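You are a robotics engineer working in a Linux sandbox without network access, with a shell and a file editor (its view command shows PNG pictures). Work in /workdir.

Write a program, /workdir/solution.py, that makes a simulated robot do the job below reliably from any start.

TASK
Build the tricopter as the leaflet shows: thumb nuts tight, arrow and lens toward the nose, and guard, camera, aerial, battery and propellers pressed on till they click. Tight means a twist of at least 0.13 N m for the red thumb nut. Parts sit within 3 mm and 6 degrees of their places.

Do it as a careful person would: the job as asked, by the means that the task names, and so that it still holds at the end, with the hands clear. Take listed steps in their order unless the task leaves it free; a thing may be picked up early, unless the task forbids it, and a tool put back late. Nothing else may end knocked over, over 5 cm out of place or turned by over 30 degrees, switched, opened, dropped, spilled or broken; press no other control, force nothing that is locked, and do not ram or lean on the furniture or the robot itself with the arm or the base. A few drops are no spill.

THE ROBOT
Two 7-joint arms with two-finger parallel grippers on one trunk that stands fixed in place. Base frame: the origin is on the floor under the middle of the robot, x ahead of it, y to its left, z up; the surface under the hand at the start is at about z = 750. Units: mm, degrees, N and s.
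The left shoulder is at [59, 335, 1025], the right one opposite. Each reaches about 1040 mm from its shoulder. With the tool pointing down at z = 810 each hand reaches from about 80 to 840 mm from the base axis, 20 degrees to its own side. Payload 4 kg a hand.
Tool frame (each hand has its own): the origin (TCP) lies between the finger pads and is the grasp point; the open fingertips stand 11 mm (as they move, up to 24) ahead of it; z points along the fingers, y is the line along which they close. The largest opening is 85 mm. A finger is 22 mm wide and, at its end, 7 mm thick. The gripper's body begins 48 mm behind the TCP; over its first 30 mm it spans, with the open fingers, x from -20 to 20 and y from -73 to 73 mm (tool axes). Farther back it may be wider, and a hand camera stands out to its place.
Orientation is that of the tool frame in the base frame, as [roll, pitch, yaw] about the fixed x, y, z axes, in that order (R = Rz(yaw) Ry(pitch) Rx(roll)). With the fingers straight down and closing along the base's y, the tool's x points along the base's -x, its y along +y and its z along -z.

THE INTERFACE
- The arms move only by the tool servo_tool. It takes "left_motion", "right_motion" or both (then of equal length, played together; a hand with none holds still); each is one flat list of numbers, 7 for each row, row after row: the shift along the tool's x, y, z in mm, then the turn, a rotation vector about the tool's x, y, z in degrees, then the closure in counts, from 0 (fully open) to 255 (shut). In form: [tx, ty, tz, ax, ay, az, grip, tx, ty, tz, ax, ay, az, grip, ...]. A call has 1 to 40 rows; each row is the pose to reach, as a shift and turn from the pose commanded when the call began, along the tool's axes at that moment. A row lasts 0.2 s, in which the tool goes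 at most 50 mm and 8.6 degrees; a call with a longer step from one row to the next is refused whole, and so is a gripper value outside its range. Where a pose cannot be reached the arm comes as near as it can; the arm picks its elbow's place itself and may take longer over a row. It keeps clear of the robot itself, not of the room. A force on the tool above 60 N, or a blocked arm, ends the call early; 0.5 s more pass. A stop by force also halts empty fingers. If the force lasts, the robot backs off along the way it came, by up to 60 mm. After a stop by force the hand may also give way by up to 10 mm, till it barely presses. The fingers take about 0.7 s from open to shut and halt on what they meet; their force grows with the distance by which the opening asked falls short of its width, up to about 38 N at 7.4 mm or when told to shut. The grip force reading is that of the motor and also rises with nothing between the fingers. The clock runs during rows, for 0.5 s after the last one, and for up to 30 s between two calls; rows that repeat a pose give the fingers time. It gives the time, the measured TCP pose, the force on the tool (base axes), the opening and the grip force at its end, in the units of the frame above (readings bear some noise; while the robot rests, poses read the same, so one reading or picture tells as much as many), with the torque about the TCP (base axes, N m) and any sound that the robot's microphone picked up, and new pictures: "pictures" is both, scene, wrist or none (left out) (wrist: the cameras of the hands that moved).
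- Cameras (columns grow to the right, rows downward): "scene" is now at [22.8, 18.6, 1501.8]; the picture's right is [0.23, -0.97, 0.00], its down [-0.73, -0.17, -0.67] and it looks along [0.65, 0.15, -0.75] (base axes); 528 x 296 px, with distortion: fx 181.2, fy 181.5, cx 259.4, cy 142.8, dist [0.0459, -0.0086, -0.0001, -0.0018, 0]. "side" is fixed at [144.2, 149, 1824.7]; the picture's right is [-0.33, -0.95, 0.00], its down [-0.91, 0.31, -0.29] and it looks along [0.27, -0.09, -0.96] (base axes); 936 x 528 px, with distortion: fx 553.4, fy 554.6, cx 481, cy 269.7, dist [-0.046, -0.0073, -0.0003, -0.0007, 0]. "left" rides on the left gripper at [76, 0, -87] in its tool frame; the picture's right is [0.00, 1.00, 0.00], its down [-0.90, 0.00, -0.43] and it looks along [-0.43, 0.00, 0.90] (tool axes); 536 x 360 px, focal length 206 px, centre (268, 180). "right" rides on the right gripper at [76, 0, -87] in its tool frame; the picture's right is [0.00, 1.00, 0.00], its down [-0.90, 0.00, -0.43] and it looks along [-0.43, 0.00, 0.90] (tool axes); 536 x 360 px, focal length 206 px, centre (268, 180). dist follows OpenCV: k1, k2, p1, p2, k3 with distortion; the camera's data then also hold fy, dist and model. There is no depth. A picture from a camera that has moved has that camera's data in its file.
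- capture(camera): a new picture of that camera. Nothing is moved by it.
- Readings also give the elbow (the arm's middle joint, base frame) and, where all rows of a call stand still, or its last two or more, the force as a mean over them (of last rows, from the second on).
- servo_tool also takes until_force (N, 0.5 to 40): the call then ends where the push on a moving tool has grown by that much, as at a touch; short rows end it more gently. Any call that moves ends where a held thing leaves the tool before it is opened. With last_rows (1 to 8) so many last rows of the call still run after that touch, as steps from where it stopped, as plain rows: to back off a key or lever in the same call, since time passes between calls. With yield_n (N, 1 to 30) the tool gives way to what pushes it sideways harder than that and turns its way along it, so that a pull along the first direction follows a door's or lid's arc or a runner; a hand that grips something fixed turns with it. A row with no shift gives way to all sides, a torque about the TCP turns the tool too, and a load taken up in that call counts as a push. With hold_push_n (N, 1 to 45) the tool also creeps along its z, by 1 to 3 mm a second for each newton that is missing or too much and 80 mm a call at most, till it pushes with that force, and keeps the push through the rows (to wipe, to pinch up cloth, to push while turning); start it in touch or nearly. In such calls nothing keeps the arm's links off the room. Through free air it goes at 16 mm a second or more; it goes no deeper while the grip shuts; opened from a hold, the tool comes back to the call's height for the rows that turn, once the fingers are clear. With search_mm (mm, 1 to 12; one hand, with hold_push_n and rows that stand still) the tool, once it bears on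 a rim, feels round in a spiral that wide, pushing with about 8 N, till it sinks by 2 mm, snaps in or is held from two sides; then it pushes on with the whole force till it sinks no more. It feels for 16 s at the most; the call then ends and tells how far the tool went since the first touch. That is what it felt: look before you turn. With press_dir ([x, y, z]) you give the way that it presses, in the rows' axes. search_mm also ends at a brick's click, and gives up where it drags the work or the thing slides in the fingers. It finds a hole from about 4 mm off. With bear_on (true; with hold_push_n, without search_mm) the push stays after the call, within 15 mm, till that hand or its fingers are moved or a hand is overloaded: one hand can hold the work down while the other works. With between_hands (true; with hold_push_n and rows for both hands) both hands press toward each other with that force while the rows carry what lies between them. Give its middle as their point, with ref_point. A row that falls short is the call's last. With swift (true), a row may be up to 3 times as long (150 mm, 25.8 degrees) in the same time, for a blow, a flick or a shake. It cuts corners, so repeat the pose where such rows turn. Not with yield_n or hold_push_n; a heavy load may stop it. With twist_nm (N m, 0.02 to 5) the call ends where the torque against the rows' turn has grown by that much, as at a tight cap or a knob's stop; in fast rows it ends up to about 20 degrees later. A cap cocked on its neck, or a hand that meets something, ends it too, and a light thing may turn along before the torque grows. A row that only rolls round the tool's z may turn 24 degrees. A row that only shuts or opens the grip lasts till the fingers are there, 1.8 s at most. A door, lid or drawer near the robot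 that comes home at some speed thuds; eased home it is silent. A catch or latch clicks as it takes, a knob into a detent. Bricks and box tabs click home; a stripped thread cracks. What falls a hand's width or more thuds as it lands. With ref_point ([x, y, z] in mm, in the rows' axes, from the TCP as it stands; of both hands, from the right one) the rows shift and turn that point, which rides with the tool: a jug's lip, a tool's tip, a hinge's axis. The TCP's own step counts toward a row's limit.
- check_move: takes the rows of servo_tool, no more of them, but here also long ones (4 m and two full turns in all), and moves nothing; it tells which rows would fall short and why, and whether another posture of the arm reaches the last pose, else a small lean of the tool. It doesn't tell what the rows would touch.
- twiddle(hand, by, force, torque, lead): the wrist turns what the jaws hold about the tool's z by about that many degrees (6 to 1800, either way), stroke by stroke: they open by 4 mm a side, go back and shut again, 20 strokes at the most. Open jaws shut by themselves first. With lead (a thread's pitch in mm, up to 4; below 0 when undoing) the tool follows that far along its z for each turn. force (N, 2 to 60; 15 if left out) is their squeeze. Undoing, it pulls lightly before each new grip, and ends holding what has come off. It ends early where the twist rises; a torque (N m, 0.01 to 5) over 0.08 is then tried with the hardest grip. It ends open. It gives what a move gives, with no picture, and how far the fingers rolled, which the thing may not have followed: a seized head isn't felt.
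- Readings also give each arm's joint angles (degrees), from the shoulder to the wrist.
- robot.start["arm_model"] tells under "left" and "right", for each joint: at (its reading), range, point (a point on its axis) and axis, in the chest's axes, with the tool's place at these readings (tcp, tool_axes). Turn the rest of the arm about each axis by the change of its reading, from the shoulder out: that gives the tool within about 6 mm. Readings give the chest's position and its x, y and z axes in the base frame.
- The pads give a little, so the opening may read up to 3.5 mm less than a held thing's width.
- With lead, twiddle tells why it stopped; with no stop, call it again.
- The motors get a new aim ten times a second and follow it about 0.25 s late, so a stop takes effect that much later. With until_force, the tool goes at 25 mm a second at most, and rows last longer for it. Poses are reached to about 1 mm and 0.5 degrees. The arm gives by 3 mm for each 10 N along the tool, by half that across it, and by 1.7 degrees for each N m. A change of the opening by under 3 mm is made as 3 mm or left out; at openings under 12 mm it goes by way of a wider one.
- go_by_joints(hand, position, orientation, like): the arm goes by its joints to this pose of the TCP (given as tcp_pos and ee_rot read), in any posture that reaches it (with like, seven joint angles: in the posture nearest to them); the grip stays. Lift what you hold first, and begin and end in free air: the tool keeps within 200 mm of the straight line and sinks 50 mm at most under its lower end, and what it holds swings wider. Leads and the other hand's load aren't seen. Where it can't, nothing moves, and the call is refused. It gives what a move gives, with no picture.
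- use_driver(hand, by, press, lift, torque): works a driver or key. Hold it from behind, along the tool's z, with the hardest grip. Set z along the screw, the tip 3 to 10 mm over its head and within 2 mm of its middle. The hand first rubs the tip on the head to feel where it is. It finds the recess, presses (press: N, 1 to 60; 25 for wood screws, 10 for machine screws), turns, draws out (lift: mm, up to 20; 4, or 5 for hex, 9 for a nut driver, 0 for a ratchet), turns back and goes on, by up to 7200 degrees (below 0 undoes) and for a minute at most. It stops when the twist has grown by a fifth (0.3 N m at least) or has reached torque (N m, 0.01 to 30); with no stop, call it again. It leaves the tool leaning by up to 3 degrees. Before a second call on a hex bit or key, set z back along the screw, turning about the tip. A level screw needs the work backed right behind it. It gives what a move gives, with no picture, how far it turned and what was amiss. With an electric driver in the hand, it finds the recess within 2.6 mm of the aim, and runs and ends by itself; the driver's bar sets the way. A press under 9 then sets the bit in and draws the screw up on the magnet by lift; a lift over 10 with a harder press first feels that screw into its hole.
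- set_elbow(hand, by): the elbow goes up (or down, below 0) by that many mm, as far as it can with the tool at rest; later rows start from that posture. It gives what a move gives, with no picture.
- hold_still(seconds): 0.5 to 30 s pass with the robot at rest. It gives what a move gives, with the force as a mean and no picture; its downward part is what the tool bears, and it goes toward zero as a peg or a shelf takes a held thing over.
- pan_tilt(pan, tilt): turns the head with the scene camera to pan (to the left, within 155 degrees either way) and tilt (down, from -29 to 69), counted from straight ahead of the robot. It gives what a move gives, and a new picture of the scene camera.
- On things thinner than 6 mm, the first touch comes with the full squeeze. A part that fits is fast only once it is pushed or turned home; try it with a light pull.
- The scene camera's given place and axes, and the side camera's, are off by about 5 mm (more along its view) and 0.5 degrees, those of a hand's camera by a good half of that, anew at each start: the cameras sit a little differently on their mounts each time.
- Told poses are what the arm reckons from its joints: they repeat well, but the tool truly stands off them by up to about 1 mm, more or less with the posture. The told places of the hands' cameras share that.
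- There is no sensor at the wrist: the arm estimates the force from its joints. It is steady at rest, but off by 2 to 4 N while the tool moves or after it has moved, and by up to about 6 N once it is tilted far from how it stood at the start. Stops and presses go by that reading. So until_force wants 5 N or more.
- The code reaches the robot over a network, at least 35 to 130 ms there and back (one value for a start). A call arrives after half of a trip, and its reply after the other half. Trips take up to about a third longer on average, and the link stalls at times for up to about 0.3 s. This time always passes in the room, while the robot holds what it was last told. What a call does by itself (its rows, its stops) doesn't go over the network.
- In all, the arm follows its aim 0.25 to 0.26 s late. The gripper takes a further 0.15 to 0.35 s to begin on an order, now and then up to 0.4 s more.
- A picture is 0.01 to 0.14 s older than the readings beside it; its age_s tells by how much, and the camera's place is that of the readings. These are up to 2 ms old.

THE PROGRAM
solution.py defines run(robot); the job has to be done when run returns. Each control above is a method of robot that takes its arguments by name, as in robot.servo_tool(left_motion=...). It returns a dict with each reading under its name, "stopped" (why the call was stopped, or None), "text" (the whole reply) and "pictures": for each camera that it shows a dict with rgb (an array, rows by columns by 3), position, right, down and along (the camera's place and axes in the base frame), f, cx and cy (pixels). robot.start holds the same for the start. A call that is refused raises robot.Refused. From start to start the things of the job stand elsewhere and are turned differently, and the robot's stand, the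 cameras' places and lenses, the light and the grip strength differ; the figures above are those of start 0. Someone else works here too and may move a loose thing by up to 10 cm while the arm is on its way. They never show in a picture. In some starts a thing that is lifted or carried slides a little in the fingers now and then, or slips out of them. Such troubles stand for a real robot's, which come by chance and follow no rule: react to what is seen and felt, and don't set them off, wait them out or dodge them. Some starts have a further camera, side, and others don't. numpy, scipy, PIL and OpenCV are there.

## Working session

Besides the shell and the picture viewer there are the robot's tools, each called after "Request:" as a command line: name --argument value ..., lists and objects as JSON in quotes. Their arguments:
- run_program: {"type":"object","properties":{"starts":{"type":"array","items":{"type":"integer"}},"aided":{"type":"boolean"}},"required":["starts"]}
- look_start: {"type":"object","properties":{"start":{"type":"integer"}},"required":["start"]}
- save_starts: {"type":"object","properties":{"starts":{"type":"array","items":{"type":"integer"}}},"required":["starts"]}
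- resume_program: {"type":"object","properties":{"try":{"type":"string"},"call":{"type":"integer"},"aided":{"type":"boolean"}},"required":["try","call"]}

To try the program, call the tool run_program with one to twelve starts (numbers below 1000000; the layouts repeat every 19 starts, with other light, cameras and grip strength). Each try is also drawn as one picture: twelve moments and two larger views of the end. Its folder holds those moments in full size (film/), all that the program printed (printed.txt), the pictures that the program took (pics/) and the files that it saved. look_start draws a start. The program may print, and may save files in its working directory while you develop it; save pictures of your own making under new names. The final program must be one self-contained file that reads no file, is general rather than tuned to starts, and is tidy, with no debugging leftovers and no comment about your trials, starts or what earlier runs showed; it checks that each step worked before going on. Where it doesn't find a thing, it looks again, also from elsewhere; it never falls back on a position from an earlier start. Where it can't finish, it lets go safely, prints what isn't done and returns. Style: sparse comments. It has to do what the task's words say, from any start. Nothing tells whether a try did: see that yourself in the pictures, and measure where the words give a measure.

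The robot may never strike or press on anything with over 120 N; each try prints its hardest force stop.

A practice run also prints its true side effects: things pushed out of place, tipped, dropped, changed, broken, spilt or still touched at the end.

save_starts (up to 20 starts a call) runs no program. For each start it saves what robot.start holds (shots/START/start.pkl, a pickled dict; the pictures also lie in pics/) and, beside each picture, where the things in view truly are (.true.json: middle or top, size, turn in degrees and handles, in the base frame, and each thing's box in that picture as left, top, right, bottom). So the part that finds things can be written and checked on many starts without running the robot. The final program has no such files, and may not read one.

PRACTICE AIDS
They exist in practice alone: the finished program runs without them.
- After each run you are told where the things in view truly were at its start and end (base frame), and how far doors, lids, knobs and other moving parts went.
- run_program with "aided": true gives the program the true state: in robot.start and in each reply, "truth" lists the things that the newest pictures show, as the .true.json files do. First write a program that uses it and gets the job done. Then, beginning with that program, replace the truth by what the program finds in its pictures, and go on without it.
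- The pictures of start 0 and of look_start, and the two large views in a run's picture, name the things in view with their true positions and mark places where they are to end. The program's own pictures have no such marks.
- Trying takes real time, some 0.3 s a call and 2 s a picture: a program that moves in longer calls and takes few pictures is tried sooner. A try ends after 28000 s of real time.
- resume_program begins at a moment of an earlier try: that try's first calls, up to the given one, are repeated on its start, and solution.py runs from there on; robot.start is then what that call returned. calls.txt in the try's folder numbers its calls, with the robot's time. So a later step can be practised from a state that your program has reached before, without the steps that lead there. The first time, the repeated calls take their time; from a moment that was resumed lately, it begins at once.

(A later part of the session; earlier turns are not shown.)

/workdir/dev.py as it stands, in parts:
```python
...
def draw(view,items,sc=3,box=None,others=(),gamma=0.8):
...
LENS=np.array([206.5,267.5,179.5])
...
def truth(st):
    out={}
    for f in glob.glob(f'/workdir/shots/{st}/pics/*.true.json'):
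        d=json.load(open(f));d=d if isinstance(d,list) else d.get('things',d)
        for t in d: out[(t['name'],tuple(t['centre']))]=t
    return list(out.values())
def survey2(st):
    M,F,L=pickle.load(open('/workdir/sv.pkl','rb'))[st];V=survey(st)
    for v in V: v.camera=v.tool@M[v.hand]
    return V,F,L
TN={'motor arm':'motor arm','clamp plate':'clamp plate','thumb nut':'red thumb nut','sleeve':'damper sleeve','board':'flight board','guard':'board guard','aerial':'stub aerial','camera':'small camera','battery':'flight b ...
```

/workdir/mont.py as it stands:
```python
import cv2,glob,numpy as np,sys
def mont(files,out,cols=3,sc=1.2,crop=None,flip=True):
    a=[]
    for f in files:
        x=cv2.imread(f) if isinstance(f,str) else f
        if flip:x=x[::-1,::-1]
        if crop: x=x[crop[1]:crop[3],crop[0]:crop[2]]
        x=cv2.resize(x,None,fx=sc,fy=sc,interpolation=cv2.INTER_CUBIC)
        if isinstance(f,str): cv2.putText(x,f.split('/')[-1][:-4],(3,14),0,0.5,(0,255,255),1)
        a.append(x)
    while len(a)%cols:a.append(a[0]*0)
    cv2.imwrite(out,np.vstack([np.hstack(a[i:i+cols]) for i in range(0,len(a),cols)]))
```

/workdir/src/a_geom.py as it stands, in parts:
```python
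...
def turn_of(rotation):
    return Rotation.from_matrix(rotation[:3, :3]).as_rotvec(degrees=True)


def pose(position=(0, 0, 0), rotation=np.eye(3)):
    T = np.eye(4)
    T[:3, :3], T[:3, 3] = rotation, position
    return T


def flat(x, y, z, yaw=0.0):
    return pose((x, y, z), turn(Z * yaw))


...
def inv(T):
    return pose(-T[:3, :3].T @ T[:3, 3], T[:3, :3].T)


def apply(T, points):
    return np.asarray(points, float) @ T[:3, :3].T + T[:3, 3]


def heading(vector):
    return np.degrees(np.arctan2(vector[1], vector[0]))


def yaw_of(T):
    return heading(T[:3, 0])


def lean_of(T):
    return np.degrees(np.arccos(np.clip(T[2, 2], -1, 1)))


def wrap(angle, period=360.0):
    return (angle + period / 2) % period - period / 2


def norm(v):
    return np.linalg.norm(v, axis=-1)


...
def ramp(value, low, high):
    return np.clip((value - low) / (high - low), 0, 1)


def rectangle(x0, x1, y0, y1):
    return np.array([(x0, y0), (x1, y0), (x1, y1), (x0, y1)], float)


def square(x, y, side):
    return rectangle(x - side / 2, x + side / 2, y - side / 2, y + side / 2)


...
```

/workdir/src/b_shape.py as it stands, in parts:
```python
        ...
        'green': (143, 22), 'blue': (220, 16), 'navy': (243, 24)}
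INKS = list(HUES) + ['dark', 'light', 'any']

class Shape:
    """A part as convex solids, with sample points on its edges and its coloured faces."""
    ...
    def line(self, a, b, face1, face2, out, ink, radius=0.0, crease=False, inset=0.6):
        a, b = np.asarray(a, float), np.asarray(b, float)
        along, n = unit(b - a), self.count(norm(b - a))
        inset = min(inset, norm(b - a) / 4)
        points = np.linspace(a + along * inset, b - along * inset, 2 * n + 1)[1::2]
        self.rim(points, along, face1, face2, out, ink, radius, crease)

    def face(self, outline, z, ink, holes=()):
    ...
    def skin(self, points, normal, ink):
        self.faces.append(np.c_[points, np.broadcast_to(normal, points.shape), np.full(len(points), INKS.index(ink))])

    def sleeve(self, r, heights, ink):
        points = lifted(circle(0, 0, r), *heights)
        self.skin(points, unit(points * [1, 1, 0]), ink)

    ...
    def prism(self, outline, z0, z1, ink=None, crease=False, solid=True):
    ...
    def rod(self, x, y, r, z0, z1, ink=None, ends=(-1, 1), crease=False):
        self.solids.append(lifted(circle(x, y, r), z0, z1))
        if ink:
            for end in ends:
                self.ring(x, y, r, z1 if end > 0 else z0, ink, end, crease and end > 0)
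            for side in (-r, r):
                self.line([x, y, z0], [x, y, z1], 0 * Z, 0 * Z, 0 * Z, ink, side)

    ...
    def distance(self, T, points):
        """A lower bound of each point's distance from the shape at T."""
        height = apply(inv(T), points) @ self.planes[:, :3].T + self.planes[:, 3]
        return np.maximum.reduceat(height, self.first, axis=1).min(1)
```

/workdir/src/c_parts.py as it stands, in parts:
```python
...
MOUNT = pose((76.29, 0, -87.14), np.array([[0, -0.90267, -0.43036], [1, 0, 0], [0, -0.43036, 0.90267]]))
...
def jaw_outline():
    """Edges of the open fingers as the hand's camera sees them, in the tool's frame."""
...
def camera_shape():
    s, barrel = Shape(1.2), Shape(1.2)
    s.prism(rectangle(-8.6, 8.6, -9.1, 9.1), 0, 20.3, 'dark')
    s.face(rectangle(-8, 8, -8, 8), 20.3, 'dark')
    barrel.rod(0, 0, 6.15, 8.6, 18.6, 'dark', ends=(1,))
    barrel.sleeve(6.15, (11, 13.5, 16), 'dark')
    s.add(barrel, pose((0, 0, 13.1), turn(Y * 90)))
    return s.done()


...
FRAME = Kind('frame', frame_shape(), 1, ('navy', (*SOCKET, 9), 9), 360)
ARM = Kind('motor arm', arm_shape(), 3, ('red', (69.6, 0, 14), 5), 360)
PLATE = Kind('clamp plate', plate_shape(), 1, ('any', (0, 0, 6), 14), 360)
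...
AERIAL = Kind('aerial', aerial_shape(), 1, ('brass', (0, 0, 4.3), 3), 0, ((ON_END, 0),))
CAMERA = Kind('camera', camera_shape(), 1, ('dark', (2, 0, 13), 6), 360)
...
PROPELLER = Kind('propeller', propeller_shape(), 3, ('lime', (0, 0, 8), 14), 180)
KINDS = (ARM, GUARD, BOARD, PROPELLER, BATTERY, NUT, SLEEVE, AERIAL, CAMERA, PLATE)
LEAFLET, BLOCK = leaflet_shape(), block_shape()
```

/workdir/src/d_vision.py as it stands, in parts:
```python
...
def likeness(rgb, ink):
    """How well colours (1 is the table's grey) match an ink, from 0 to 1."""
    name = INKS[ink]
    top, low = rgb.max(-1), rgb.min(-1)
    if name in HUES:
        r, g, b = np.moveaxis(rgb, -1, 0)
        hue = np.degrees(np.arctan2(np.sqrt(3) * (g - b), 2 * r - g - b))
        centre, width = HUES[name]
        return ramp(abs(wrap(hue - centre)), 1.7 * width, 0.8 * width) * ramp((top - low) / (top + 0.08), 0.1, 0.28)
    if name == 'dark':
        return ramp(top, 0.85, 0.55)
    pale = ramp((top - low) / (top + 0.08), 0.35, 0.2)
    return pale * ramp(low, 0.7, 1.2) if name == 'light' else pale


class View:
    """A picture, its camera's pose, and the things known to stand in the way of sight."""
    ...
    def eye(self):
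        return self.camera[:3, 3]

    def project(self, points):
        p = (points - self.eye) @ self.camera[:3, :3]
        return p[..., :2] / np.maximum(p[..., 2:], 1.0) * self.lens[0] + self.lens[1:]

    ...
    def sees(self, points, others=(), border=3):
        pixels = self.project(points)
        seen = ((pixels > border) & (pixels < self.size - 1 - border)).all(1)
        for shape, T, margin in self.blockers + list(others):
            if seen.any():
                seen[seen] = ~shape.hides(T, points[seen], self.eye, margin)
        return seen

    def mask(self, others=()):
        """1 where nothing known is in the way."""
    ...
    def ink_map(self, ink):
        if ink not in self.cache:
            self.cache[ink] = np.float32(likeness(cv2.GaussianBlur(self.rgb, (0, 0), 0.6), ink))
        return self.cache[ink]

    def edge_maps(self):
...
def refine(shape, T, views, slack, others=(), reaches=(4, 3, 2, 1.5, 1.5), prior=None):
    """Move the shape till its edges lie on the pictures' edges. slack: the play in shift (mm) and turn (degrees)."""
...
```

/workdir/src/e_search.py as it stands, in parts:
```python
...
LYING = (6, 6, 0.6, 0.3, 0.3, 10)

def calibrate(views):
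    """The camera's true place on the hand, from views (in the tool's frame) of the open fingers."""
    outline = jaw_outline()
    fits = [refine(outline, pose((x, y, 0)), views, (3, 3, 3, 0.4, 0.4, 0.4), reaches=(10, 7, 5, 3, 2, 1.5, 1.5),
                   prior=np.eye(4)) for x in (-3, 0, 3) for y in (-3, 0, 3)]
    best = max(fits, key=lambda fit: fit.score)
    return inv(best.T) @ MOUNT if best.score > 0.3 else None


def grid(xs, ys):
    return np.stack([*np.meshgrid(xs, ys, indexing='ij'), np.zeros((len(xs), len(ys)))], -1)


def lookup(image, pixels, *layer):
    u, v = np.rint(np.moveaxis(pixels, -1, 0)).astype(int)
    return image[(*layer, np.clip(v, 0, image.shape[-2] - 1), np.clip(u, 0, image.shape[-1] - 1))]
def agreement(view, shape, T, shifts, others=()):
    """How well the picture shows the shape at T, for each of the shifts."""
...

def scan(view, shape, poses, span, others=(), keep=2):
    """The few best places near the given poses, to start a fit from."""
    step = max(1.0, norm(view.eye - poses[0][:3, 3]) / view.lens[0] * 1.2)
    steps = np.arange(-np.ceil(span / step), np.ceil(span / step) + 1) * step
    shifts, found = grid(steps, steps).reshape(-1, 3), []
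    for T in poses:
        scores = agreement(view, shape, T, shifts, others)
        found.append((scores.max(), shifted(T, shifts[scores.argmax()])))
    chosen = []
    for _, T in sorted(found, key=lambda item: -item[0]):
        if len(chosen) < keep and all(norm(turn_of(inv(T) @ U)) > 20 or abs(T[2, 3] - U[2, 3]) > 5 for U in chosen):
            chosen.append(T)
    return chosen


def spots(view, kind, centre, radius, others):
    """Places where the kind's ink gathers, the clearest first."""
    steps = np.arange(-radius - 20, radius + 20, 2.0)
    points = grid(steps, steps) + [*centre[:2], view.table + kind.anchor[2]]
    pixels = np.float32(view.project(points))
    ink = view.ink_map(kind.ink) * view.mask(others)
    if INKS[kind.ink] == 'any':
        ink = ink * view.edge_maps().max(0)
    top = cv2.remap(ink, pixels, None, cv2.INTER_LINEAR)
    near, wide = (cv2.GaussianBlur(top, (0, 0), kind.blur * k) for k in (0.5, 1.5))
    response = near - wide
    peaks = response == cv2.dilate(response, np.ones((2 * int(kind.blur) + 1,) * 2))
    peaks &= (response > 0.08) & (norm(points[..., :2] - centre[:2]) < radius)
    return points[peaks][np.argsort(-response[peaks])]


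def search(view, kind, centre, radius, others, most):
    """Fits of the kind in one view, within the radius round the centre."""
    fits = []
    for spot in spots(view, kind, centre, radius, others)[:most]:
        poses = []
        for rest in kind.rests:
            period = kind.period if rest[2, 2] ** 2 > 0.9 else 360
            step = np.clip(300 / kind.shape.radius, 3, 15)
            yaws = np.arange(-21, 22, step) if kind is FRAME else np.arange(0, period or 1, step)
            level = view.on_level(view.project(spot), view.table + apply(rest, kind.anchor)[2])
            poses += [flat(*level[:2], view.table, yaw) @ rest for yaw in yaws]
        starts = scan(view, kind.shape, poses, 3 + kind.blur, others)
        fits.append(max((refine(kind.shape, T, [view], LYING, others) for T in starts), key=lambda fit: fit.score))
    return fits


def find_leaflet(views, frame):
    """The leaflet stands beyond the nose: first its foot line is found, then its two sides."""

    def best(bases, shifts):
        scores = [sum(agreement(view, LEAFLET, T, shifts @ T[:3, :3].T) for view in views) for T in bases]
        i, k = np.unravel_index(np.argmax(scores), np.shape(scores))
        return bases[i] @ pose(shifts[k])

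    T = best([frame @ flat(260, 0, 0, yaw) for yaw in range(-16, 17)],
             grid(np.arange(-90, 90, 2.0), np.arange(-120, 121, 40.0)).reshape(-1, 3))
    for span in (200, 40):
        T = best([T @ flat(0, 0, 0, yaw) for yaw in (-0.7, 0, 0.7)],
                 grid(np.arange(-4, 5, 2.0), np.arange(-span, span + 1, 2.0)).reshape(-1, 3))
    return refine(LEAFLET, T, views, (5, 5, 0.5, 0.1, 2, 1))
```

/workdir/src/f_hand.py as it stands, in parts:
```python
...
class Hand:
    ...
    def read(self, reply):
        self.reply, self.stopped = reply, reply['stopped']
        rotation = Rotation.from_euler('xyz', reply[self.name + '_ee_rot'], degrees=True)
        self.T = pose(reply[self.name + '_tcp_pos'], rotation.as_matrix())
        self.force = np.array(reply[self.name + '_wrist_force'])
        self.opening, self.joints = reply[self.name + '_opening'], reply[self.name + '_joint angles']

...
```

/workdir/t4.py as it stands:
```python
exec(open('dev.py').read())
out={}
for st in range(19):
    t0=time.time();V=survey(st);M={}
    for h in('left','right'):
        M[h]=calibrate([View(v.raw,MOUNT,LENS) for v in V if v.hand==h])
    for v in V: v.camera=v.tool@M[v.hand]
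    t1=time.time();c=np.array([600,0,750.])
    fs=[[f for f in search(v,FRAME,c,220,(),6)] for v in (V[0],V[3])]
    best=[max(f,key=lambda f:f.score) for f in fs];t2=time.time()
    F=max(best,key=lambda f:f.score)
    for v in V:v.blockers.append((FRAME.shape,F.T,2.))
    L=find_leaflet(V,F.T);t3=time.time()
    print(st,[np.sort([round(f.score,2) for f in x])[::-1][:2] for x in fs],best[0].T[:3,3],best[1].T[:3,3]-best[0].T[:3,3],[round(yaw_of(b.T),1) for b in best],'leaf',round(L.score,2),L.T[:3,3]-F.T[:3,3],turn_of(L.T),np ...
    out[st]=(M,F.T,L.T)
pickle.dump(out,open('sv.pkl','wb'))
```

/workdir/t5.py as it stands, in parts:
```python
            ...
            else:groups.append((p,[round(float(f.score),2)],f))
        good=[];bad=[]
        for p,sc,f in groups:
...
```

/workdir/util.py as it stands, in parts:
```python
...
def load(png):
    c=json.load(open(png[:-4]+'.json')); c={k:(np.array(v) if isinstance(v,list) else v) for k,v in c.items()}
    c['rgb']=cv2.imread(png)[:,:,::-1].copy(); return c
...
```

View /tmp/a.png

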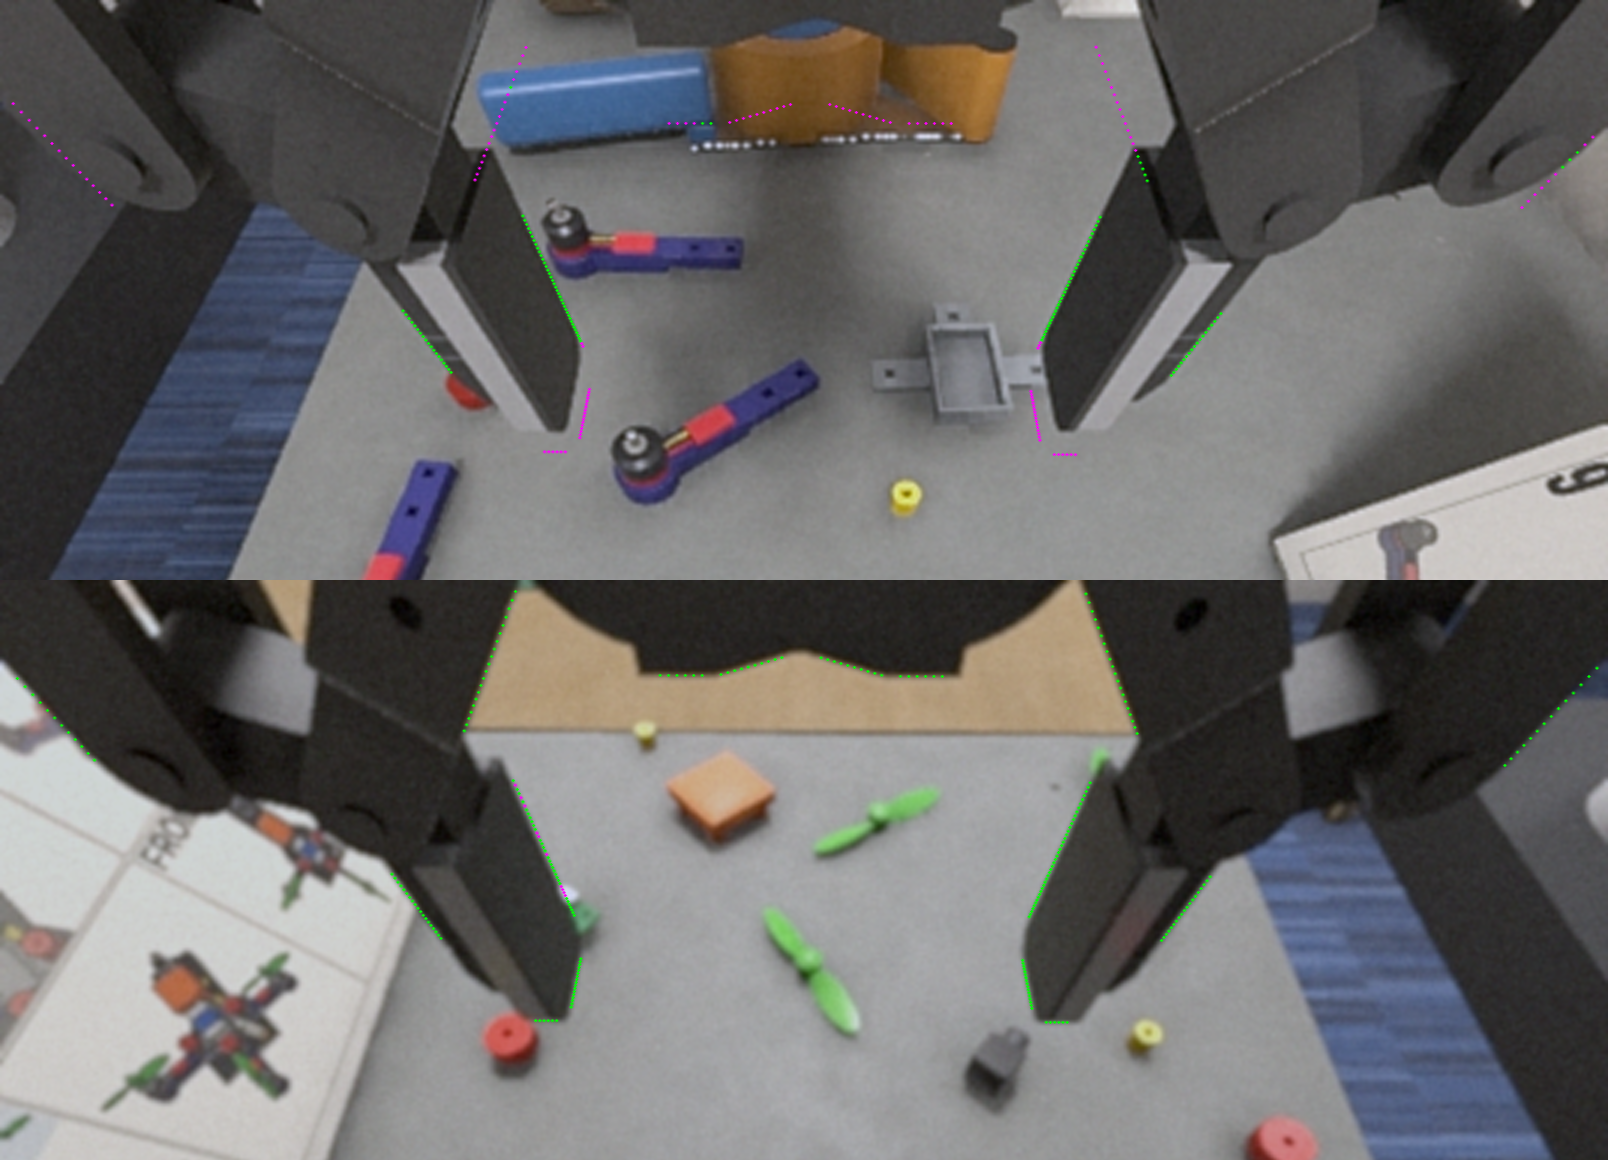

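```bash
cd /workdir && python - <<'EOF'
p='/workdir/src/e_search.py';s=open(p).read()
a=s.index('def calibrate');b=s.index('def grid')
s=s[:a]+s[b:]
s=s.replace('''def spots(view''','''def calibrate(views):
    """The camera's true place on the hand, from views (in the tool's frame) of the open fingers."""
    outline, steps = jaw_outline(), np.arange(-12, 12.1, 1.0)
    shifts = np.array(list(itertools.product(steps, steps[6:-6], steps)))
    scores = sum(agreement(view, outline, np.eye(4), shifts) for view in views)
    fits = []
    for _ in range(4):
        start = shifts[scores.argmax()]
        scores[norm(shifts - start) < 3] = 0
        fits.append(refine(outline, pose(start), views, (5, 5, 5, 0.4, 0.4, 0.4), reaches=(7, 5, 3, 2, 1.5, 1.5),
                           prior=np.eye(4)))
    return max(fits, key=lambda fit: fit.score)


def spots(view''')
s=s.replace('''    ink = view.ink_map(kind.ink) * view.mask(others)
    if INKS[kind.ink] == 'any':
        ink = ink * view.edge_maps().max(0)
    top = cv2.remap(ink, pixels, None, cv2.INTER_LINEAR)
    near, wide = (cv2.GaussianBlur(top, (0, 0), kind.blur * k) for k in (0.5, 1.5))
    response = near - wide
    peaks = response == cv2.dilate(response, np.ones((2 * int(kind.blur) + 1,) * 2))
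    peaks &= (response > 0.08) & (norm(points[..., :2] - centre[:2]) < radius)
''','''    ink = view.ink_map(kind.ink)
    if INKS[kind.ink] == 'any':
        ink = ink * view.edge_maps().max(0)
    elif INKS[kind.ink] == 'dark':
        ink = -0.7 * np.log(view.rgb.max(-1) + 0.1)
    free = cv2.remap(np.float32(view.mask(others)), pixels, None, cv2.INTER_LINEAR)
    ink = cv2.remap(ink, pixels, None, cv2.INTER_LINEAR) * free
    near, wide = (cv2.GaussianBlur(ink, (0, 0), kind.blur * k) / (cv2.GaussianBlur(free, (0, 0), kind.blur * k) + 0.1)
                  for k in (0.5, 1.5))
    ground = cv2.remap(view.ink_map(INKS.index('table')), pixels, None, cv2.INTER_LINEAR)
    response = (near - wide) * free * ramp(cv2.GaussianBlur(ground, (0, 0), 12), 0.1, 0.5)
    peaks = response == cv2.dilate(response, np.ones((2 * int(kind.blur) + 1,) * 2))
    peaks &= (response > 0.07) & (norm(points[..., :2] - centre[:2]) < radius)
''')
s=s.replace('''def find_leaflet''','''def seen_share(view, shape, T, others=()):
    return view.sees(apply(T, shape.corners), others).mean()


def cross_check(fit, kind, views, others):
    """The fit again, over all views that have a good sight of the place."""
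    views = [view for view in views if seen_share(view, kind.shape, fit.T, others) > 0.9
             and norm(view.eye - fit.T[:3, 3]) < 420]
    if len(views) < 2:
        fit.score *= 0.85
        return fit
    joint = refine(kind.shape, fit.T, views, LYING, others)
    singles = [refine(kind.shape, joint.T, [view], (2, 2, 0.6, 0.3, 0.3, 2), others, (3, 2, 1.5)) for view in views]
    joint.score = np.mean([single.score for single in singles])
    return joint


def find_leaflet''')
open(p,'w').write(s)
p='/workdir/src/b_shape.py';s=open(p).read()
s=s.replace("['dark', 'light', 'any']","['dark', 'light', 'any', 'table']");open(p,'w').write(s)
p='/workdir/src/d_vision.py';s=open(p).read()
s=s.replace('''    return pale * ramp(low, 0.7, 1.2) if name == 'light' else pale
''','''    return pale * {'light': ramp(low, 0.7, 1.2), 'table': ramp(low, 0.25, 0.5), 'any': 1}[name]
''');open(p,'w').write(s)
s=open('t4.py').read()
s=s.replace("M[h]=calibrate([View(v.raw,MOUNT,LENS) for v in V if v.hand==h])","f=calibrate([View(r,MOUNT,LENS) for r in [v.raw for v in V if v.hand==h]+[pickle.load(open(f'shots/{st}/start.pkl','rb'))['pictures'][h]['rgb']]]);M[h]=inv(f.T)@MOUNT;print(round(f.score,2),end=' ')")
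s=s.replace(",[round(yaw_of(b.T),1) for b in best]","")
open('t4.py','w').write(s)
s=open('t5.py').read()
s=s.replace("        good=[];bad=[]","""        groups=[(p,sc,cross_check(f,kind,V,others)) for p,sc,f in groups[:kind.count+3]]
        groups=sorted([(apply(f.T,kind.shape.centre),[round(float(f.score),2)],f) for p,sc,f in groups],key=lambda g:-g[1][0])
        good=[];bad=[]""")
open('t5.py','w').write(s)
EOF
export OMP_NUM_THREADS=1; python t4.py; python t5.py /tmp/r1.pkl 0 1 2 3 4 5 6 7 8 9 > /tmp/o1 & python t5.py /tmp/r2.pkl 10 11 12 13 14 15 16 17 18 > /tmp/o2; wait; cat /tmp/o1 /tmp/o2
```

```text
0.91 0.99 0 [array([0.97, 0.07]), array([0.92, 0.04])] [501.45  30.35 750.54] [-0.24 -0.11 -0.32] leaf 0.91 [220.83  85.17  -0.05] [0.13 1.57 5.42] [2.8 1.4 0.8]
0.9 1.0 1 [array([0.98, 0.13]), array([0.93])] [501.41  30.34 750.08] [-0.13 -0.89 -0.73] leaf 0.93 [269.72   9.14   0.39] [-0.01  0.99 -1.66] [2.6 1.3 0.7]
0.92 1.0 2 [array([0.95, 0.15]), array([0.75, 0.09])] [551.03  80.19 750.16] [ 0.09  0.25 -0.15] leaf 0.95 [243.88 -46.14  -0.12] [-0.04  1.19 -1.65] [2.8 1.6 0.8]
0.91 0.99 3 [array([0.98, 0.14]), array([0.84, 0.09])] [550.98  81.34 750.24] [-0.03 -0.35  0.01] leaf 0.97 [241.67  37.53  -0.2 ] [ 0.06 -0.56 -3.89] [3.3 2.2 1. ]
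0.91 0.99 4 [array([0.94, 0.13]), array([0.72, 0.14])] [550.93  79.73 750.09] [-0.02  0.07 -0.05] leaf 0.96 [252.9    0.98  -0.24] [-0.05 -0.34  3.44] [2.6 1.7 0.7]
0.88 1.0 5 [array([0.9]), array([0.93])] [602.03  82.24 749.82] [-0.9  -0.32  0.29] leaf 0.84 [255.69 -75.79   0.15] [ 0.01 -0.6   2.08] [2.1 0.7 0.5]
0.92 1.0 6 [array([0.76, 0.1 ]), array([0.86, 0.14])] [550.16 -19.59 750.09] [ 0.59 -0.35 -0.05] leaf 0.97 [240.2   -9.48   0.06] [ 0.02  0.14 -8.32] [2.1 1.7 0.7]
0.9 1.0 7 [array([0.93, 0.06]), array([0.73, 0.12])] [550.18  80.4  749.67] [ 1.08 -0.07  0.47] leaf 0.8 [251.3   37.91  -0.17] [-0.09  0.42 -3.95] [2.2 0.8 0.6]
0.92 1.0 8 [array([0.94, 0.11]), array([0.71])] [551.69  80.1  750.26] [-0.13  0.08 -0.17] leaf 0.97 [265.87 -53.93  -0.34] [ 0.03 -0.3   2.46] [2.1 0.8 0.6]
0.91 0.97 9 [array([0.95, 0.1 ]), array([0.9 , 0.11])] [550.43  30.31 750.22] [-0.5  -0.35 -0.34] leaf 0.89 [252.78 -77.78   0.06] [0.13 1.57 6.37] [2.2 1.4 0.6]
0.82 0.98 10 [array([0.87, 0.1 ]), array([0.89])] [499.82 -19.86 750.85] [ 0.78 -0.42 -0.81] leaf 0.97 [257.43  89.72   0.25] [0.04 0.47 3.45] [2.2 1.  0.6]
0.9 1.0 11 [array([0.96, 0.1 ]), array([0.68, 0.05])] [550.81  80.17 750.47] [ 0.08 -0.26 -0.42] leaf 0.92 [263.72 -39.18   0.15] [ 0.07 -0.02  0.09] [2.1 0.8 0.7]
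0.89 0.99 12 [array([0.91, 0.08]), array([0.88])] [550.57  30.56 749.94] [0.92 0.24 0.08] leaf 0.88 [213.14  44.96   0.27] [0.05 0.26 8.76] [2.5 1.2 0.7]
0.88 0.99 13 [array([0.9 , 0.11]), array([0.08])] [549.76 128.65 750.08] [ -69.32 -148.03   -0.09] leaf 1.0 [258.58  83.45  -0.82] [0.01 1.83 3.78] [2.1 0.9 0.5]
0.92 0.99 14 [array([0.62, 0.12]), array([0.44, 0.13])] [551.24 -68.59 750.19] [-0.33 -1.36 -0.41] leaf 0.85 [235.73  19.59   0.43] [ 0.02  1.03 -2.42] [2.7 2.4 0.8]
0.9 1.0 15 [array([0.98]), array([0.88])] [601.01  79.38 750.31] [ 0.34  0.92 -0.21] leaf 0.84 [236.55  42.19   0.3 ] [ 0.03 -3.    1.32] [2.1 0.6 0.4]
0.92 0.99 16 [array([0.98, 0.11]), array([0.96, 0.08])] [500.26  31.02 750.18] [ 0.08 -0.77 -0.51] leaf 1.0 [242.23 -21.47  -0.14] [0.03 0.79 2.9 ] [2.4 1.8 0.7]
0.87 0.98 17 [array([0.78, 0.11]), array([0.76, 0.11])] [550.89 -21.43 750.45] [ 0.94  1.88 -0.54] leaf 0.94 [248.73 -70.69   0.6 ] [-0.04  0.53  0.89] [3.  1.6 0.9]
0.93 0.98 18 [array([0.7 , 0.12]), array([0.55, 0.2 ])] [500.88 -68.58 750.11] [ 0.02 -0.91 -0.31] leaf 0.98 [260.69 -40.95   0.29] [ 0.06  0.87 -0.5 ] [2.5 1.5 0.8]
0 or arm 0.74/0.21 MISSING(2)|guard 0.67/0.33|board 0.59/0.08|peller 0.55/0.17|attery 0.75/0.46|mb nut 0.77/0.16|sleeve 0.74/0.33|aerial 0.82/0.36|camera 0.77/0.51| plate 0.94/0.31 34
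1 or arm 0.71/0.11|guard 0.69/0.28|board 0.66/0.39|peller 0.72/0|attery 0.77/0.35|mb nut 0.81/0|sleeve 0.7/0.22|aerial 0.6/0.42|camera 0/0.67 MISSING(0)| plate 0.74/0.29 37
2 or arm 0.7/0.11|guard 0.77/0.28|board 0.69/0.14|peller 0.71/0|attery 0.78/0.32|mb nut 0.84/0.0|sleeve 0.59/0.36|aerial 0.92/0.42|camera 0.71/0.69| plate 0.89/0.3 27
3 or arm 0.85/0.11|guard 0.77/0.34|board 0.66/0.32|peller 0.8/0|attery 0.84/0.34|mb nut 0.94/0|sleeve 0.9/0.25|aerial 0.79/0.46|camera 0.55/0.45| plate 0.81/0.45 29
4 or arm 0.8/0.16|guard 0.64/0.3|board 0.73/0.11|peller 0.56/0|attery 0.87/0.33|mb nut 0.85/0|sleeve 0.63/0.21|aerial 0.69/0.39|camera 0.71/0.65| plate 0.87/0.29 34
5 or arm 0.68/0.05|guard 0.86/0.41|board 0.74/0.26|peller 0.67/0|attery 0.8/0.35|mb nut 0.61/0|!!sleeve err 2.6 0|sleeve 0.8/0.32|aerial 0.79/0.25|camera 0.79/0.53| plate 0.66/0.29 31
6 !!motor arm err 2.7 0|!!motor arm err 3.0 0|or arm 0.72/0.07|guard 0.86/0.26|board 0.72/0.09|peller 0.69/0|attery 0.85/0.31|mb nut 0.62/0|sleeve 0.92/0.33|aerial 0.83/0.26|camera 0/0.77 MISSING(0)| plate 0.83/0.3 28
7 !!motor arm err 2.8 1|or arm 0.59/0.05|guard 0.73/0.29|board 0.45/0.09|peller 0.65/0|attery 0.76/0.29|mb nut 0.64/0|sleeve 0.74/0.28|aerial 0.78/0.65|camera 0.65/0.47| plate 0.66/0.23 33
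8 or arm 0.68/0.24|guard 0.86/0.31|board 0.83/0.32|peller 0.69/0.13|attery 0.93/0.35|mb nut 0.77/0|sleeve 0.87/0.34|aerial 0.82/0.36|camera 0.83/0.47| plate 0.91/0.31 29
9 or arm 0.69/0.09|guard 0.81/0.3|board 0.76/0.19|peller 0.68/0|attery 0.94/0.31|mb nut 0.75/0|sleeve 0.81/0.26|aerial 0.66/0.32|camera 0.71/0.67| plate 0.9/0.26 27
10 !!motor arm err 4.0 1|or arm 0.74/0.14|guard 0.81/0.51|board 0.67/0.09|peller 0.76/0|attery 0.74/0.35|mb nut 0.92/0|sleeve 0.82/0.23|aerial 0.78/0.54|camera 0.83/0.64| plate 0.9/0.38 36
11 or arm 0.75/0.22|guard 0.67/0.3|board 0.69/0.15|peller 0.6/0|attery 0.69/0.37|mb nut 0.73/0|sleeve 0.82/0.2|aerial 0.77/0.51|camera 0.85/0.45| plate 0.87/0.31 29
12 or arm 0.76/0.09|guard 0.8/0.29|board 0.55/0.2|peller 0.62/0|attery 0.81/0.28|mb nut 0.79/0|sleeve 0.67/0.22|aerial 0.74/0.34|camera 0.7/0.56| plate 0.69/0.26 29
13 or arm 0.68/0.07|guard 0.71/0.37|board 0.77/0.07|peller 0.56/0|attery 0.96/0.42|mb nut 0.9/0|sleeve 0.65/0.32|aerial 0.7/0.49|camera 0.65/0.38| plate 0.78/0.61 29
14 or arm 0.74/0.16|guard 0.78/0.37|board 0.65/0.09|peller 0.52/0|attery 0.87/0.31|mb nut 0.45/0.11|sleeve 0.67/0.5|aerial 0.76/0.57|camera 0.71/0.6| plate 0.91/0.29 27
15 or arm 0.71/0.09|guard 0.8/0.3|board 0.7/0.2|peller 0.8/0|attery 0.69/0.33|mb nut 0.82/0|sleeve 0.76/0.28|aerial 0.84/0.4|camera 0.73/0.71| plate 0.79/0.35 30
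16 !!motor arm err 2.6 0|or arm 0.7/0.13|guard 0.67/0.33|board 0.47/0.08|peller 0.71/0|attery 0.79/0.39|mb nut 0.77/0|sleeve 0.74/0.26|aerial 0.71/0.32|camera 0.64/0.65| plate 0.78/0.29 31
17 or arm 0.71/0.17|guard 0.6/0.28|board 0.61/0.07|peller 0.57/0|attery 0.54/0.32|mb nut 0.55/0|sleeve 0.68/0.59|!!aerial err 2.9 6|aerial 0.59/0.52|camera 0.54/0.5| plate 0.69/0.44 29
18 or arm 0.77/0.18|guard 0.66/0.39|board 0.6/0.09|peller 0.83/0|attery 0.75/0.32|mb nut 0.76/0.03|sleeve 0.77/0.12|aerial 0.57/0.49|camera 0/0.63 MISSING(0)|!!clamp plate err 2.9 1| plate 0.6/0.34 27
```

```bash
cd /workdir && cat > t7.py <<'EOF'
exec(open('dev.py').read())
res={**pickle.load(open('/tmp/r1.pkl','rb')),**pickle.load(open('/tmp/r2.pkl','rb'))}
ims=[]
for st in (1,6,18,2,16,15,3,17):
    V,F,L=survey2(st);t=[t for t in truth(st) if t['name']=='small camera'][0]
    T0=flat(*t['centre'][:2],750,t['yaw']+90)@pose((-5,0,0))
    fp=[T for T,sc in res[st,'camera'] if norm(T[:3,3]-T0[:3,3])>8][0]
    print(st,T0[:3,3],[(T[:2,3].round(),sc) for T,sc in res[st,'camera']])
    for T,n in ((T0,3),(fp,2)):
        vs=sorted(V,key=lambda v:norm(v.eye-T[:3,3])+1000*(1-seen_share(v,CAMERA.shape,T)))[:n]
        for v in vs:
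            f=refine(CAMERA.shape,T,[v],LYING)
            im=np.ascontiguousarray(draw(v,[(CAMERA.shape,f.T)],4,(v.project(T[:3,3]+10*Z),22)));cv2.putText(im,f'{st} {f.edges:.2f} {f.colour:.2f}',(2,14),0,0.5,(0,255,255),1);ims.append(im)
mont(ims,'/tmp/a.png',10,1,flip=False)
EOF
python t7.py
```

```text
1 [ 586.47 -278.89  750.  ] [(array([278.,  35.]), [0.67]), (array([482., 135.]), [0.65]), (array([395., 260.]), [0.6]), (array([ 588., -279.]), [0.47])]
6 [440.62 -72.81 750.  ] [(array([442., -72.]), [0.77]), (array([599., 190.]), [0.62]), (array([685., 222.]), [0.57]), (array([ 326., -109.]), [0.31])]
18 [ 481.11 -206.85  750.  ] [(array([ 483., -201.]), [0.63]), (array([517., 227.]), [0.5]), (array([276.,  33.]), [0.48]), (array([283., -32.]), [0.4])]
2 [ 812.19 -246.28  750.  ] [(array([ 811., -246.]), [0.71]), (array([453., 197.]), [0.69]), (array([331., 110.]), [0.37]), (array([ 326., -109.]), [0.28])]
16 [ 651.99 -291.99  750.  ] [(array([664., 197.]), [0.65]), (array([ 651., -292.]), [0.64]), (array([275.,  33.]), [0.52]), (array([482., 462.]), [0.46])]
15 [736.63 -59.58 750.  ] [(array([737., -60.]), [0.73]), (array([711., 217.]), [0.71]), (array([841., 344.]), [0.4]), (array([756.,  81.]), [0.35])]
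3 [ 579.54 -136.27  750.  ] [(array([ 579., -135.]), [0.55]), (array([ 327., -117.]), [0.45]), (array([326., 107.]), [0.41]), (array([ 587., -119.]), [0.28])]
17 [ 502.28 -149.23  750.  ] [(array([ 503., -148.]), [0.54]), (array([476., 305.]), [0.5]), (array([ 326., -109.]), [0.46]), (array([331., 111.]), [0.41])]
```

View /tmp/a.png

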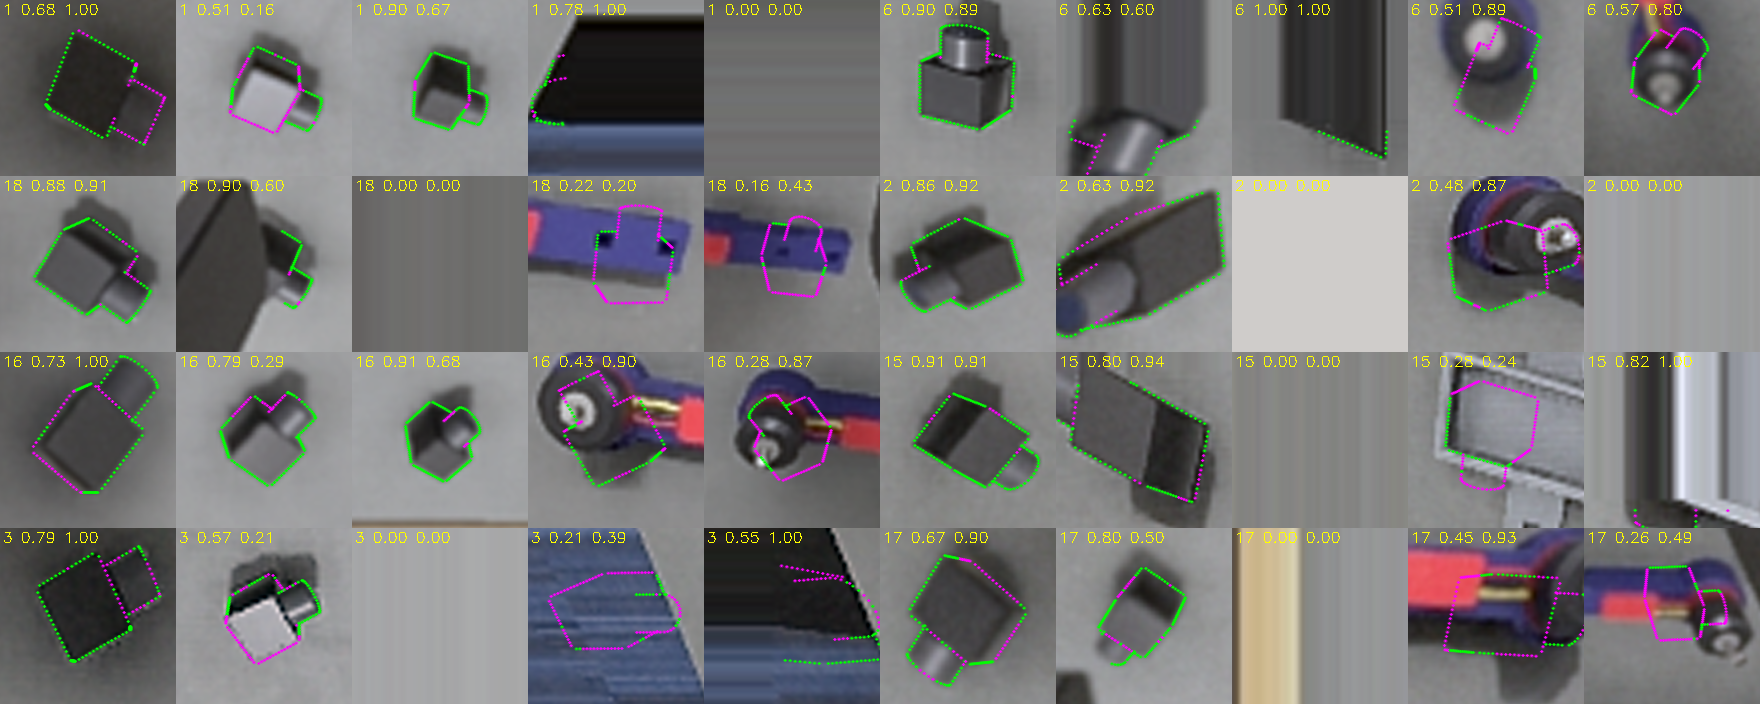

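```bash
cd /workdir && python - <<'EOF'
p='/workdir/src/c_parts.py';s=open(p).read()
s=s.replace('''    s.prism(rectangle(-8.6, 8.6, -9.1, 9.1), 0, 20.3, 'dark')
    s.face(rectangle(-8, 8, -8, 8), 20.3, 'dark')
    barrel.rod(0, 0, 6.15, 8.6, 18.6, 'dark', ends=(1,))
    barrel.sleeve(6.15, (11, 13.5, 16), 'dark')
''','''    s.prism(rectangle(-8.6, 8.6, -9.1, 9.1), 0, 20.3, 'any', crease=True)
    s.face(square(0, 0, 12), 20.3, 'any')
    for normal in (-X, Y, -Y):
        s.skin(np.array([9 * normal + a * np.cross(normal, Z) + z * Z for a in (-4, 4) for z in (7, 14)]), normal, 'dark')
    barrel.rod(0, 0, 6.15, 8.6, 18.6, 'any', ends=(1,))
    barrel.sleeve(6.15, (11, 13.5, 16), 'dark')
''').replace("s, barrel = Shape(1.2), Shape(1.2)","s, barrel = Shape(1.5), Shape(0.8)")
s=s.replace("AERIAL, CAMERA, PLATE)","AERIAL, PLATE, CAMERA)")
open(p,'w').write(s)
p='/workdir/src/e_search.py';s=open(p).read()
s=s.replace('''        starts = scan(view, kind.shape, poses, 3 + kind.blur, others)
        fits.append(max((refine(kind.shape, T, [view], LYING, others) for T in starts), key=lambda fit: fit.score))
    return fits
''','''        for T in scan(view, kind.shape, poses, 3 + kind.blur, others):
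            fit = refine(kind.shape, T, [view], LYING, others)
            fit.score *= ramp(seen_share(view, kind.shape, fit.T, others), 0.1, 0.8)
            fits.append(fit)
    return fits


def alike(kind, A, B, shift=6.0, angle=20.0):
    """Whether two poses put a part of this kind in the same place."""
    if norm(apply(A, kind.shape.centre) - apply(B, kind.shape.centre)) > shift:
        return False
    gap = inv(A) @ B
    return lean_of(gap) < angle and (not kind.period or abs(wrap(yaw_of(gap), kind.period)) < angle)


def overlaps(shape, T, others):
    points = apply(T, shape.centre + 0.6 * (np.r_[shape.corners, [shape.centre]] - shape.centre))
    return any((other.distance(U, points) < 0).mean() > 0.15 for other, U, _ in others
               if norm(apply(U, other.centre) - points[-1]) < other.radius + shape.radius)


def find(kind, views, count, others, centre, radius):
    """The best supported places of so many parts of a kind."""
    fits, distinct, chosen = [], [], []
    for view in views:
        fits += search(view, kind, centre, radius, others, count + 2)
    for fit in sorted(fits, key=lambda fit: -fit.score):
        if (len(distinct) < 2 * count + 4 and fit.score > 0.25 and not overlaps(kind.shape, fit.T, others)
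                and not any(alike(kind, fit.T, other.T) for other in distinct)):
            distinct.append(fit)
    for fit in sorted((cross_check(fit, kind, views, others) for fit in distinct), key=lambda fit: -fit.score):
        taken = [(kind.shape, other.T, 0) for other in chosen]
        if len(chosen) < count and not overlaps(kind.shape, fit.T, taken):
            chosen.append(fit)
    return chosen
''')
s=s.replace("def scan(view, shape, poses, span, others=(), keep=2):","def scan(view, shape, poses, span, others=(), keep=3):")
s=s.replace('''    for _, T in sorted(found, key=lambda item: -item[0]):
        if len(chosen) < keep and all(norm(turn_of(inv(T) @ U)) > 20 or abs(T[2, 3] - U[2, 3]) > 5 for U in chosen):
            chosen.append(T)
''','''    found.sort(key=lambda item: -item[0])
    for score, T in found:
        if (len(chosen) < keep and score > max(0.15, 0.7 * found[0][0])
                and all(norm(turn_of(inv(T) @ U)) > 35 or abs(T[2, 3] - U[2, 3]) > 5 for U in chosen)):
            chosen.append(T)
''')
s=s.replace("view.sees(apply(T, shape.corners), others).mean()","view.sees(apply(T, shape.edges[::7, :3]), others).mean()")
s=s.replace("ramp(cv2.GaussianBlur(ground, (0, 0), 12), 0.1, 0.5)","ramp(cv2.GaussianBlur(ground, (0, 0), 15), 0.1, 0.4)")
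open(p,'w').write(s)
EOF
cat > t5.py <<'EOF'
exec(open('dev.py').read())
res={}
for st in map(int,sys.argv[2:]):
    V,F,L=survey2(st);tr=truth(st);t0=time.time()
    others=[(FRAME.shape,F,1.),(LEAFLET,L,1.)];line=[]
    for kind in KINDS:
        fs=find(kind,V,kind.count+1,others,np.array([600,0,750.]),560)
        good=[];bad=[]
        for f in fs:
            p=apply(f.T,kind.shape.centre);sc=round(float(f.score),2)
            d=[norm(p[:2]-t['centre'][:2]) for t in tr if t['name']==TN[kind.name]]
            if kind is PROPELLER: (good if len(good)<3 else bad).append(sc)
            elif d and min(d)<5:
                t=[t for t in tr if t['name']==TN[kind.name]][np.argmin(d)]
                hd=heading(f.T[:3,2]) if kind is AERIAL else yaw_of(f.T)-(0 if kind is ARM else 90)
                e=abs(wrap(hd-t['yaw'],kind.period or 360)) if kind.period or kind is AERIAL else 0
                good.append(sc)
                if e>5 or min(d)>3.5: line.append(f'!!{kind.name} err {min(d):.1f} {e:.0f}')
            else: bad.append(sc)
        line.append(f'{kind.name[-3:]} {min(good or [0])}/{max(bad or [0])}'+('' if len(good)==kind.count else f' MISSING({len(good)})'))
        for f in fs[:kind.count]:others.append((kind.shape,f.T,1.))
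        res[st,kind.name]=[(f.T,f.score) for f in fs]
    print(st,'|'.join(line),round(time.time()-t0),flush=True)
pickle.dump(res,open(sys.argv[1],'wb'))
EOF
export OMP_NUM_THREADS=1; python t5.py /tmp/r1.pkl 0 1 2 3 4 5 6 7 8 9 > /tmp/o1 & python t5.py /tmp/r2.pkl 10 11 12 13 14 15 16 17 18 > /tmp/o2; wait; cat /tmp/o1 /tmp/o2
```

```text
0 arm 0.7/0|ard 0.67/0.33|ard 0.49/0 MISSING(2)|ler 0.64/0|ery 0.75/0.43|nut 0.77/0|eve 0.7/0.26|ial 0.71/0.31|ate 0.94/0|era 0.84/0.54 38
1 arm 0.71/0|ard 0.69/0.28|ard 0.58/0 MISSING(2)|ler 0.69/0|ery 0.77/0.28|nut 0.82/0|eve 0.71/0|ial 0.6/0.26|ate 0.58/0|era 0.77/0.49 44
2 arm 0.7/0|ard 0.77/0.31|!!board err 3.8 0|ard 0.43/0 MISSING(2)|ler 0.69/0|ery 0.79/0.36|nut 0.84/0|eve 0.58/0.36|ial 0.92/0.27|ate 0.89/0.25|era 0/0.59 MISSING(0) 40
3 arm 0.85/0|ard 0.73/0.33|!!board err 4.4 1|ard 0.55/0 MISSING(2)|ler 0.79/0|ery 0.84/0.35|nut 0.94/0|eve 0.9/0|ial 0.79/0.27|ate 0.81/0.24|era 0.87/0.45 47
4 arm 0.78/0|ard 0.64/0.3|ard 0.7/0.63|ler 0.56/0|ery 0.87/0.34|nut 0.73/0|eve 0.63/0|ial 0.69/0.23|ate 0.87/0.23|era 0.85/0.39 43
5 arm 0.68/0|ard 0.86/0.28|ard 0.44/0 MISSING(2)|ler 0.51/0|ery 0.8/0.35|nut 0.62/0|eve 0.8/0.34|ial 0.79/0.17|ate 0.66/0.26|era 0.83/0.41 54
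6 arm 0.68/0|ard 0.86/0.28|ard 0.66/0 MISSING(2)|ler 0.69/0|ery 0.85/0.3|nut 0.59/0|eve 0.93/0.33|ial 0.83/0.26|ate 0.67/0|era 0.73/0.39 59
7 arm 0.6/0|ard 0.73/0.29|ard 0.35/0 MISSING(2)|ler 0.65/0|ery 0.87/0.31|nut 0.55/0|eve 0.7/0|ial 0.68/0.22|ate 0.66/0.22|era 0.73/0.35 48
8 arm 0.71/0.22|ard 0.86/0.39|!!board err 4.7 1|ard 0.73/0 MISSING(2)|ler 0.69/0|ery 0.93/0.38|nut 0.77/0|eve 0.87/0.35|ial 0.71/0.22|ate 0.91/0.23|era 0.89/0.45 55
9 arm 0.64/0|ard 0.72/0.3|ard 0.66/0 MISSING(2)|ler 0.67/0|ery 0.93/0.37|nut 0.71/0|eve 0.86/0.26|ial 0.66/0.25|ate 0.9/0.22|era 0.77/0.47 45
10 !!motor arm err 3.8 0|arm 0.68/0|ard 0.81/0.31|ard 0.6/0 MISSING(2)|ler 0.76/0|ery 0.69/0.35|nut 0.92/0|eve 0.79/0.23|ial 0.78/0.23|ate 0.9/0.27|era 0.94/0.43 48
11 arm 0.73/0|ard 0.67/0.28|ard 0.69/0.56|ler 0.43/0|ery 0.69/0.31|nut 0.69/0|eve 0.81/0|ial 0.77/0|ate 0.87/0|era 0.65/0.46 47
12 arm 0.72/0|ard 0.8/0.23|ard 0.46/0 MISSING(2)|ler 0.59/0|ery 0.81/0.31|nut 0.79/0|eve 0.67/0|ial 0.64/0|ate 0.54/0|era 0.64/0.44 43
13 arm 0.7/0|ard 0.7/0.37|!!board err 5.0 0|ard 0.73/0 MISSING(2)|ler 0.55/0|ery 0.96/0.32|nut 0.91/0|eve 0.64/0.16|ial 0.72/0.24|ate 0.77/0.22|era 0.67/0.42 43
14 arm 0.71/0|ard 0.78/0.33|ard 0.54/0 MISSING(2)|ler 0.66/0|ery 0.87/0.31|nut 0.45/0|eve 0.68/0.21|ial 0.77/0.28|ate 0.91/0.33|era 0.69/0.47 39
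15 arm 0.71/0|ard 0.8/0.32|ard 0.69/0.62|ler 0.8/0|ery 0.69/0.37|nut 0.82/0|eve 0.75/0.27|ial 0.84/0.26|ate 0.77/0.25|era 0.75/0.44 54
16 arm 0.7/0|ard 0.6/0.3|ard 0.47/0.25|ler 0.7/0|ery 0.79/0.39|nut 0.76/0|eve 0.76/0.25|ial 0.71/0|ate 0.78/0|era 0.78/0.49 63
17 arm 0.71/0|ard 0.6/0.28|ard 0.6/0.49|ler 0.55/0|ery 0.53/0.32|nut 0.52/0|eve 0.67/0|ial 0.51/0.28|ate 0.86/0.23|era 0.69/0.42 42
18 arm 0.72/0|ard 0.65/0.39|ard 0.6/0.34|ler 0.82/0|ery 0.75/0.31|nut 0.71/0|eve 0.86/0|ial 0.58/0.24|ate 0.6/0.25|era 0/0.62 MISSING(0) 54
```

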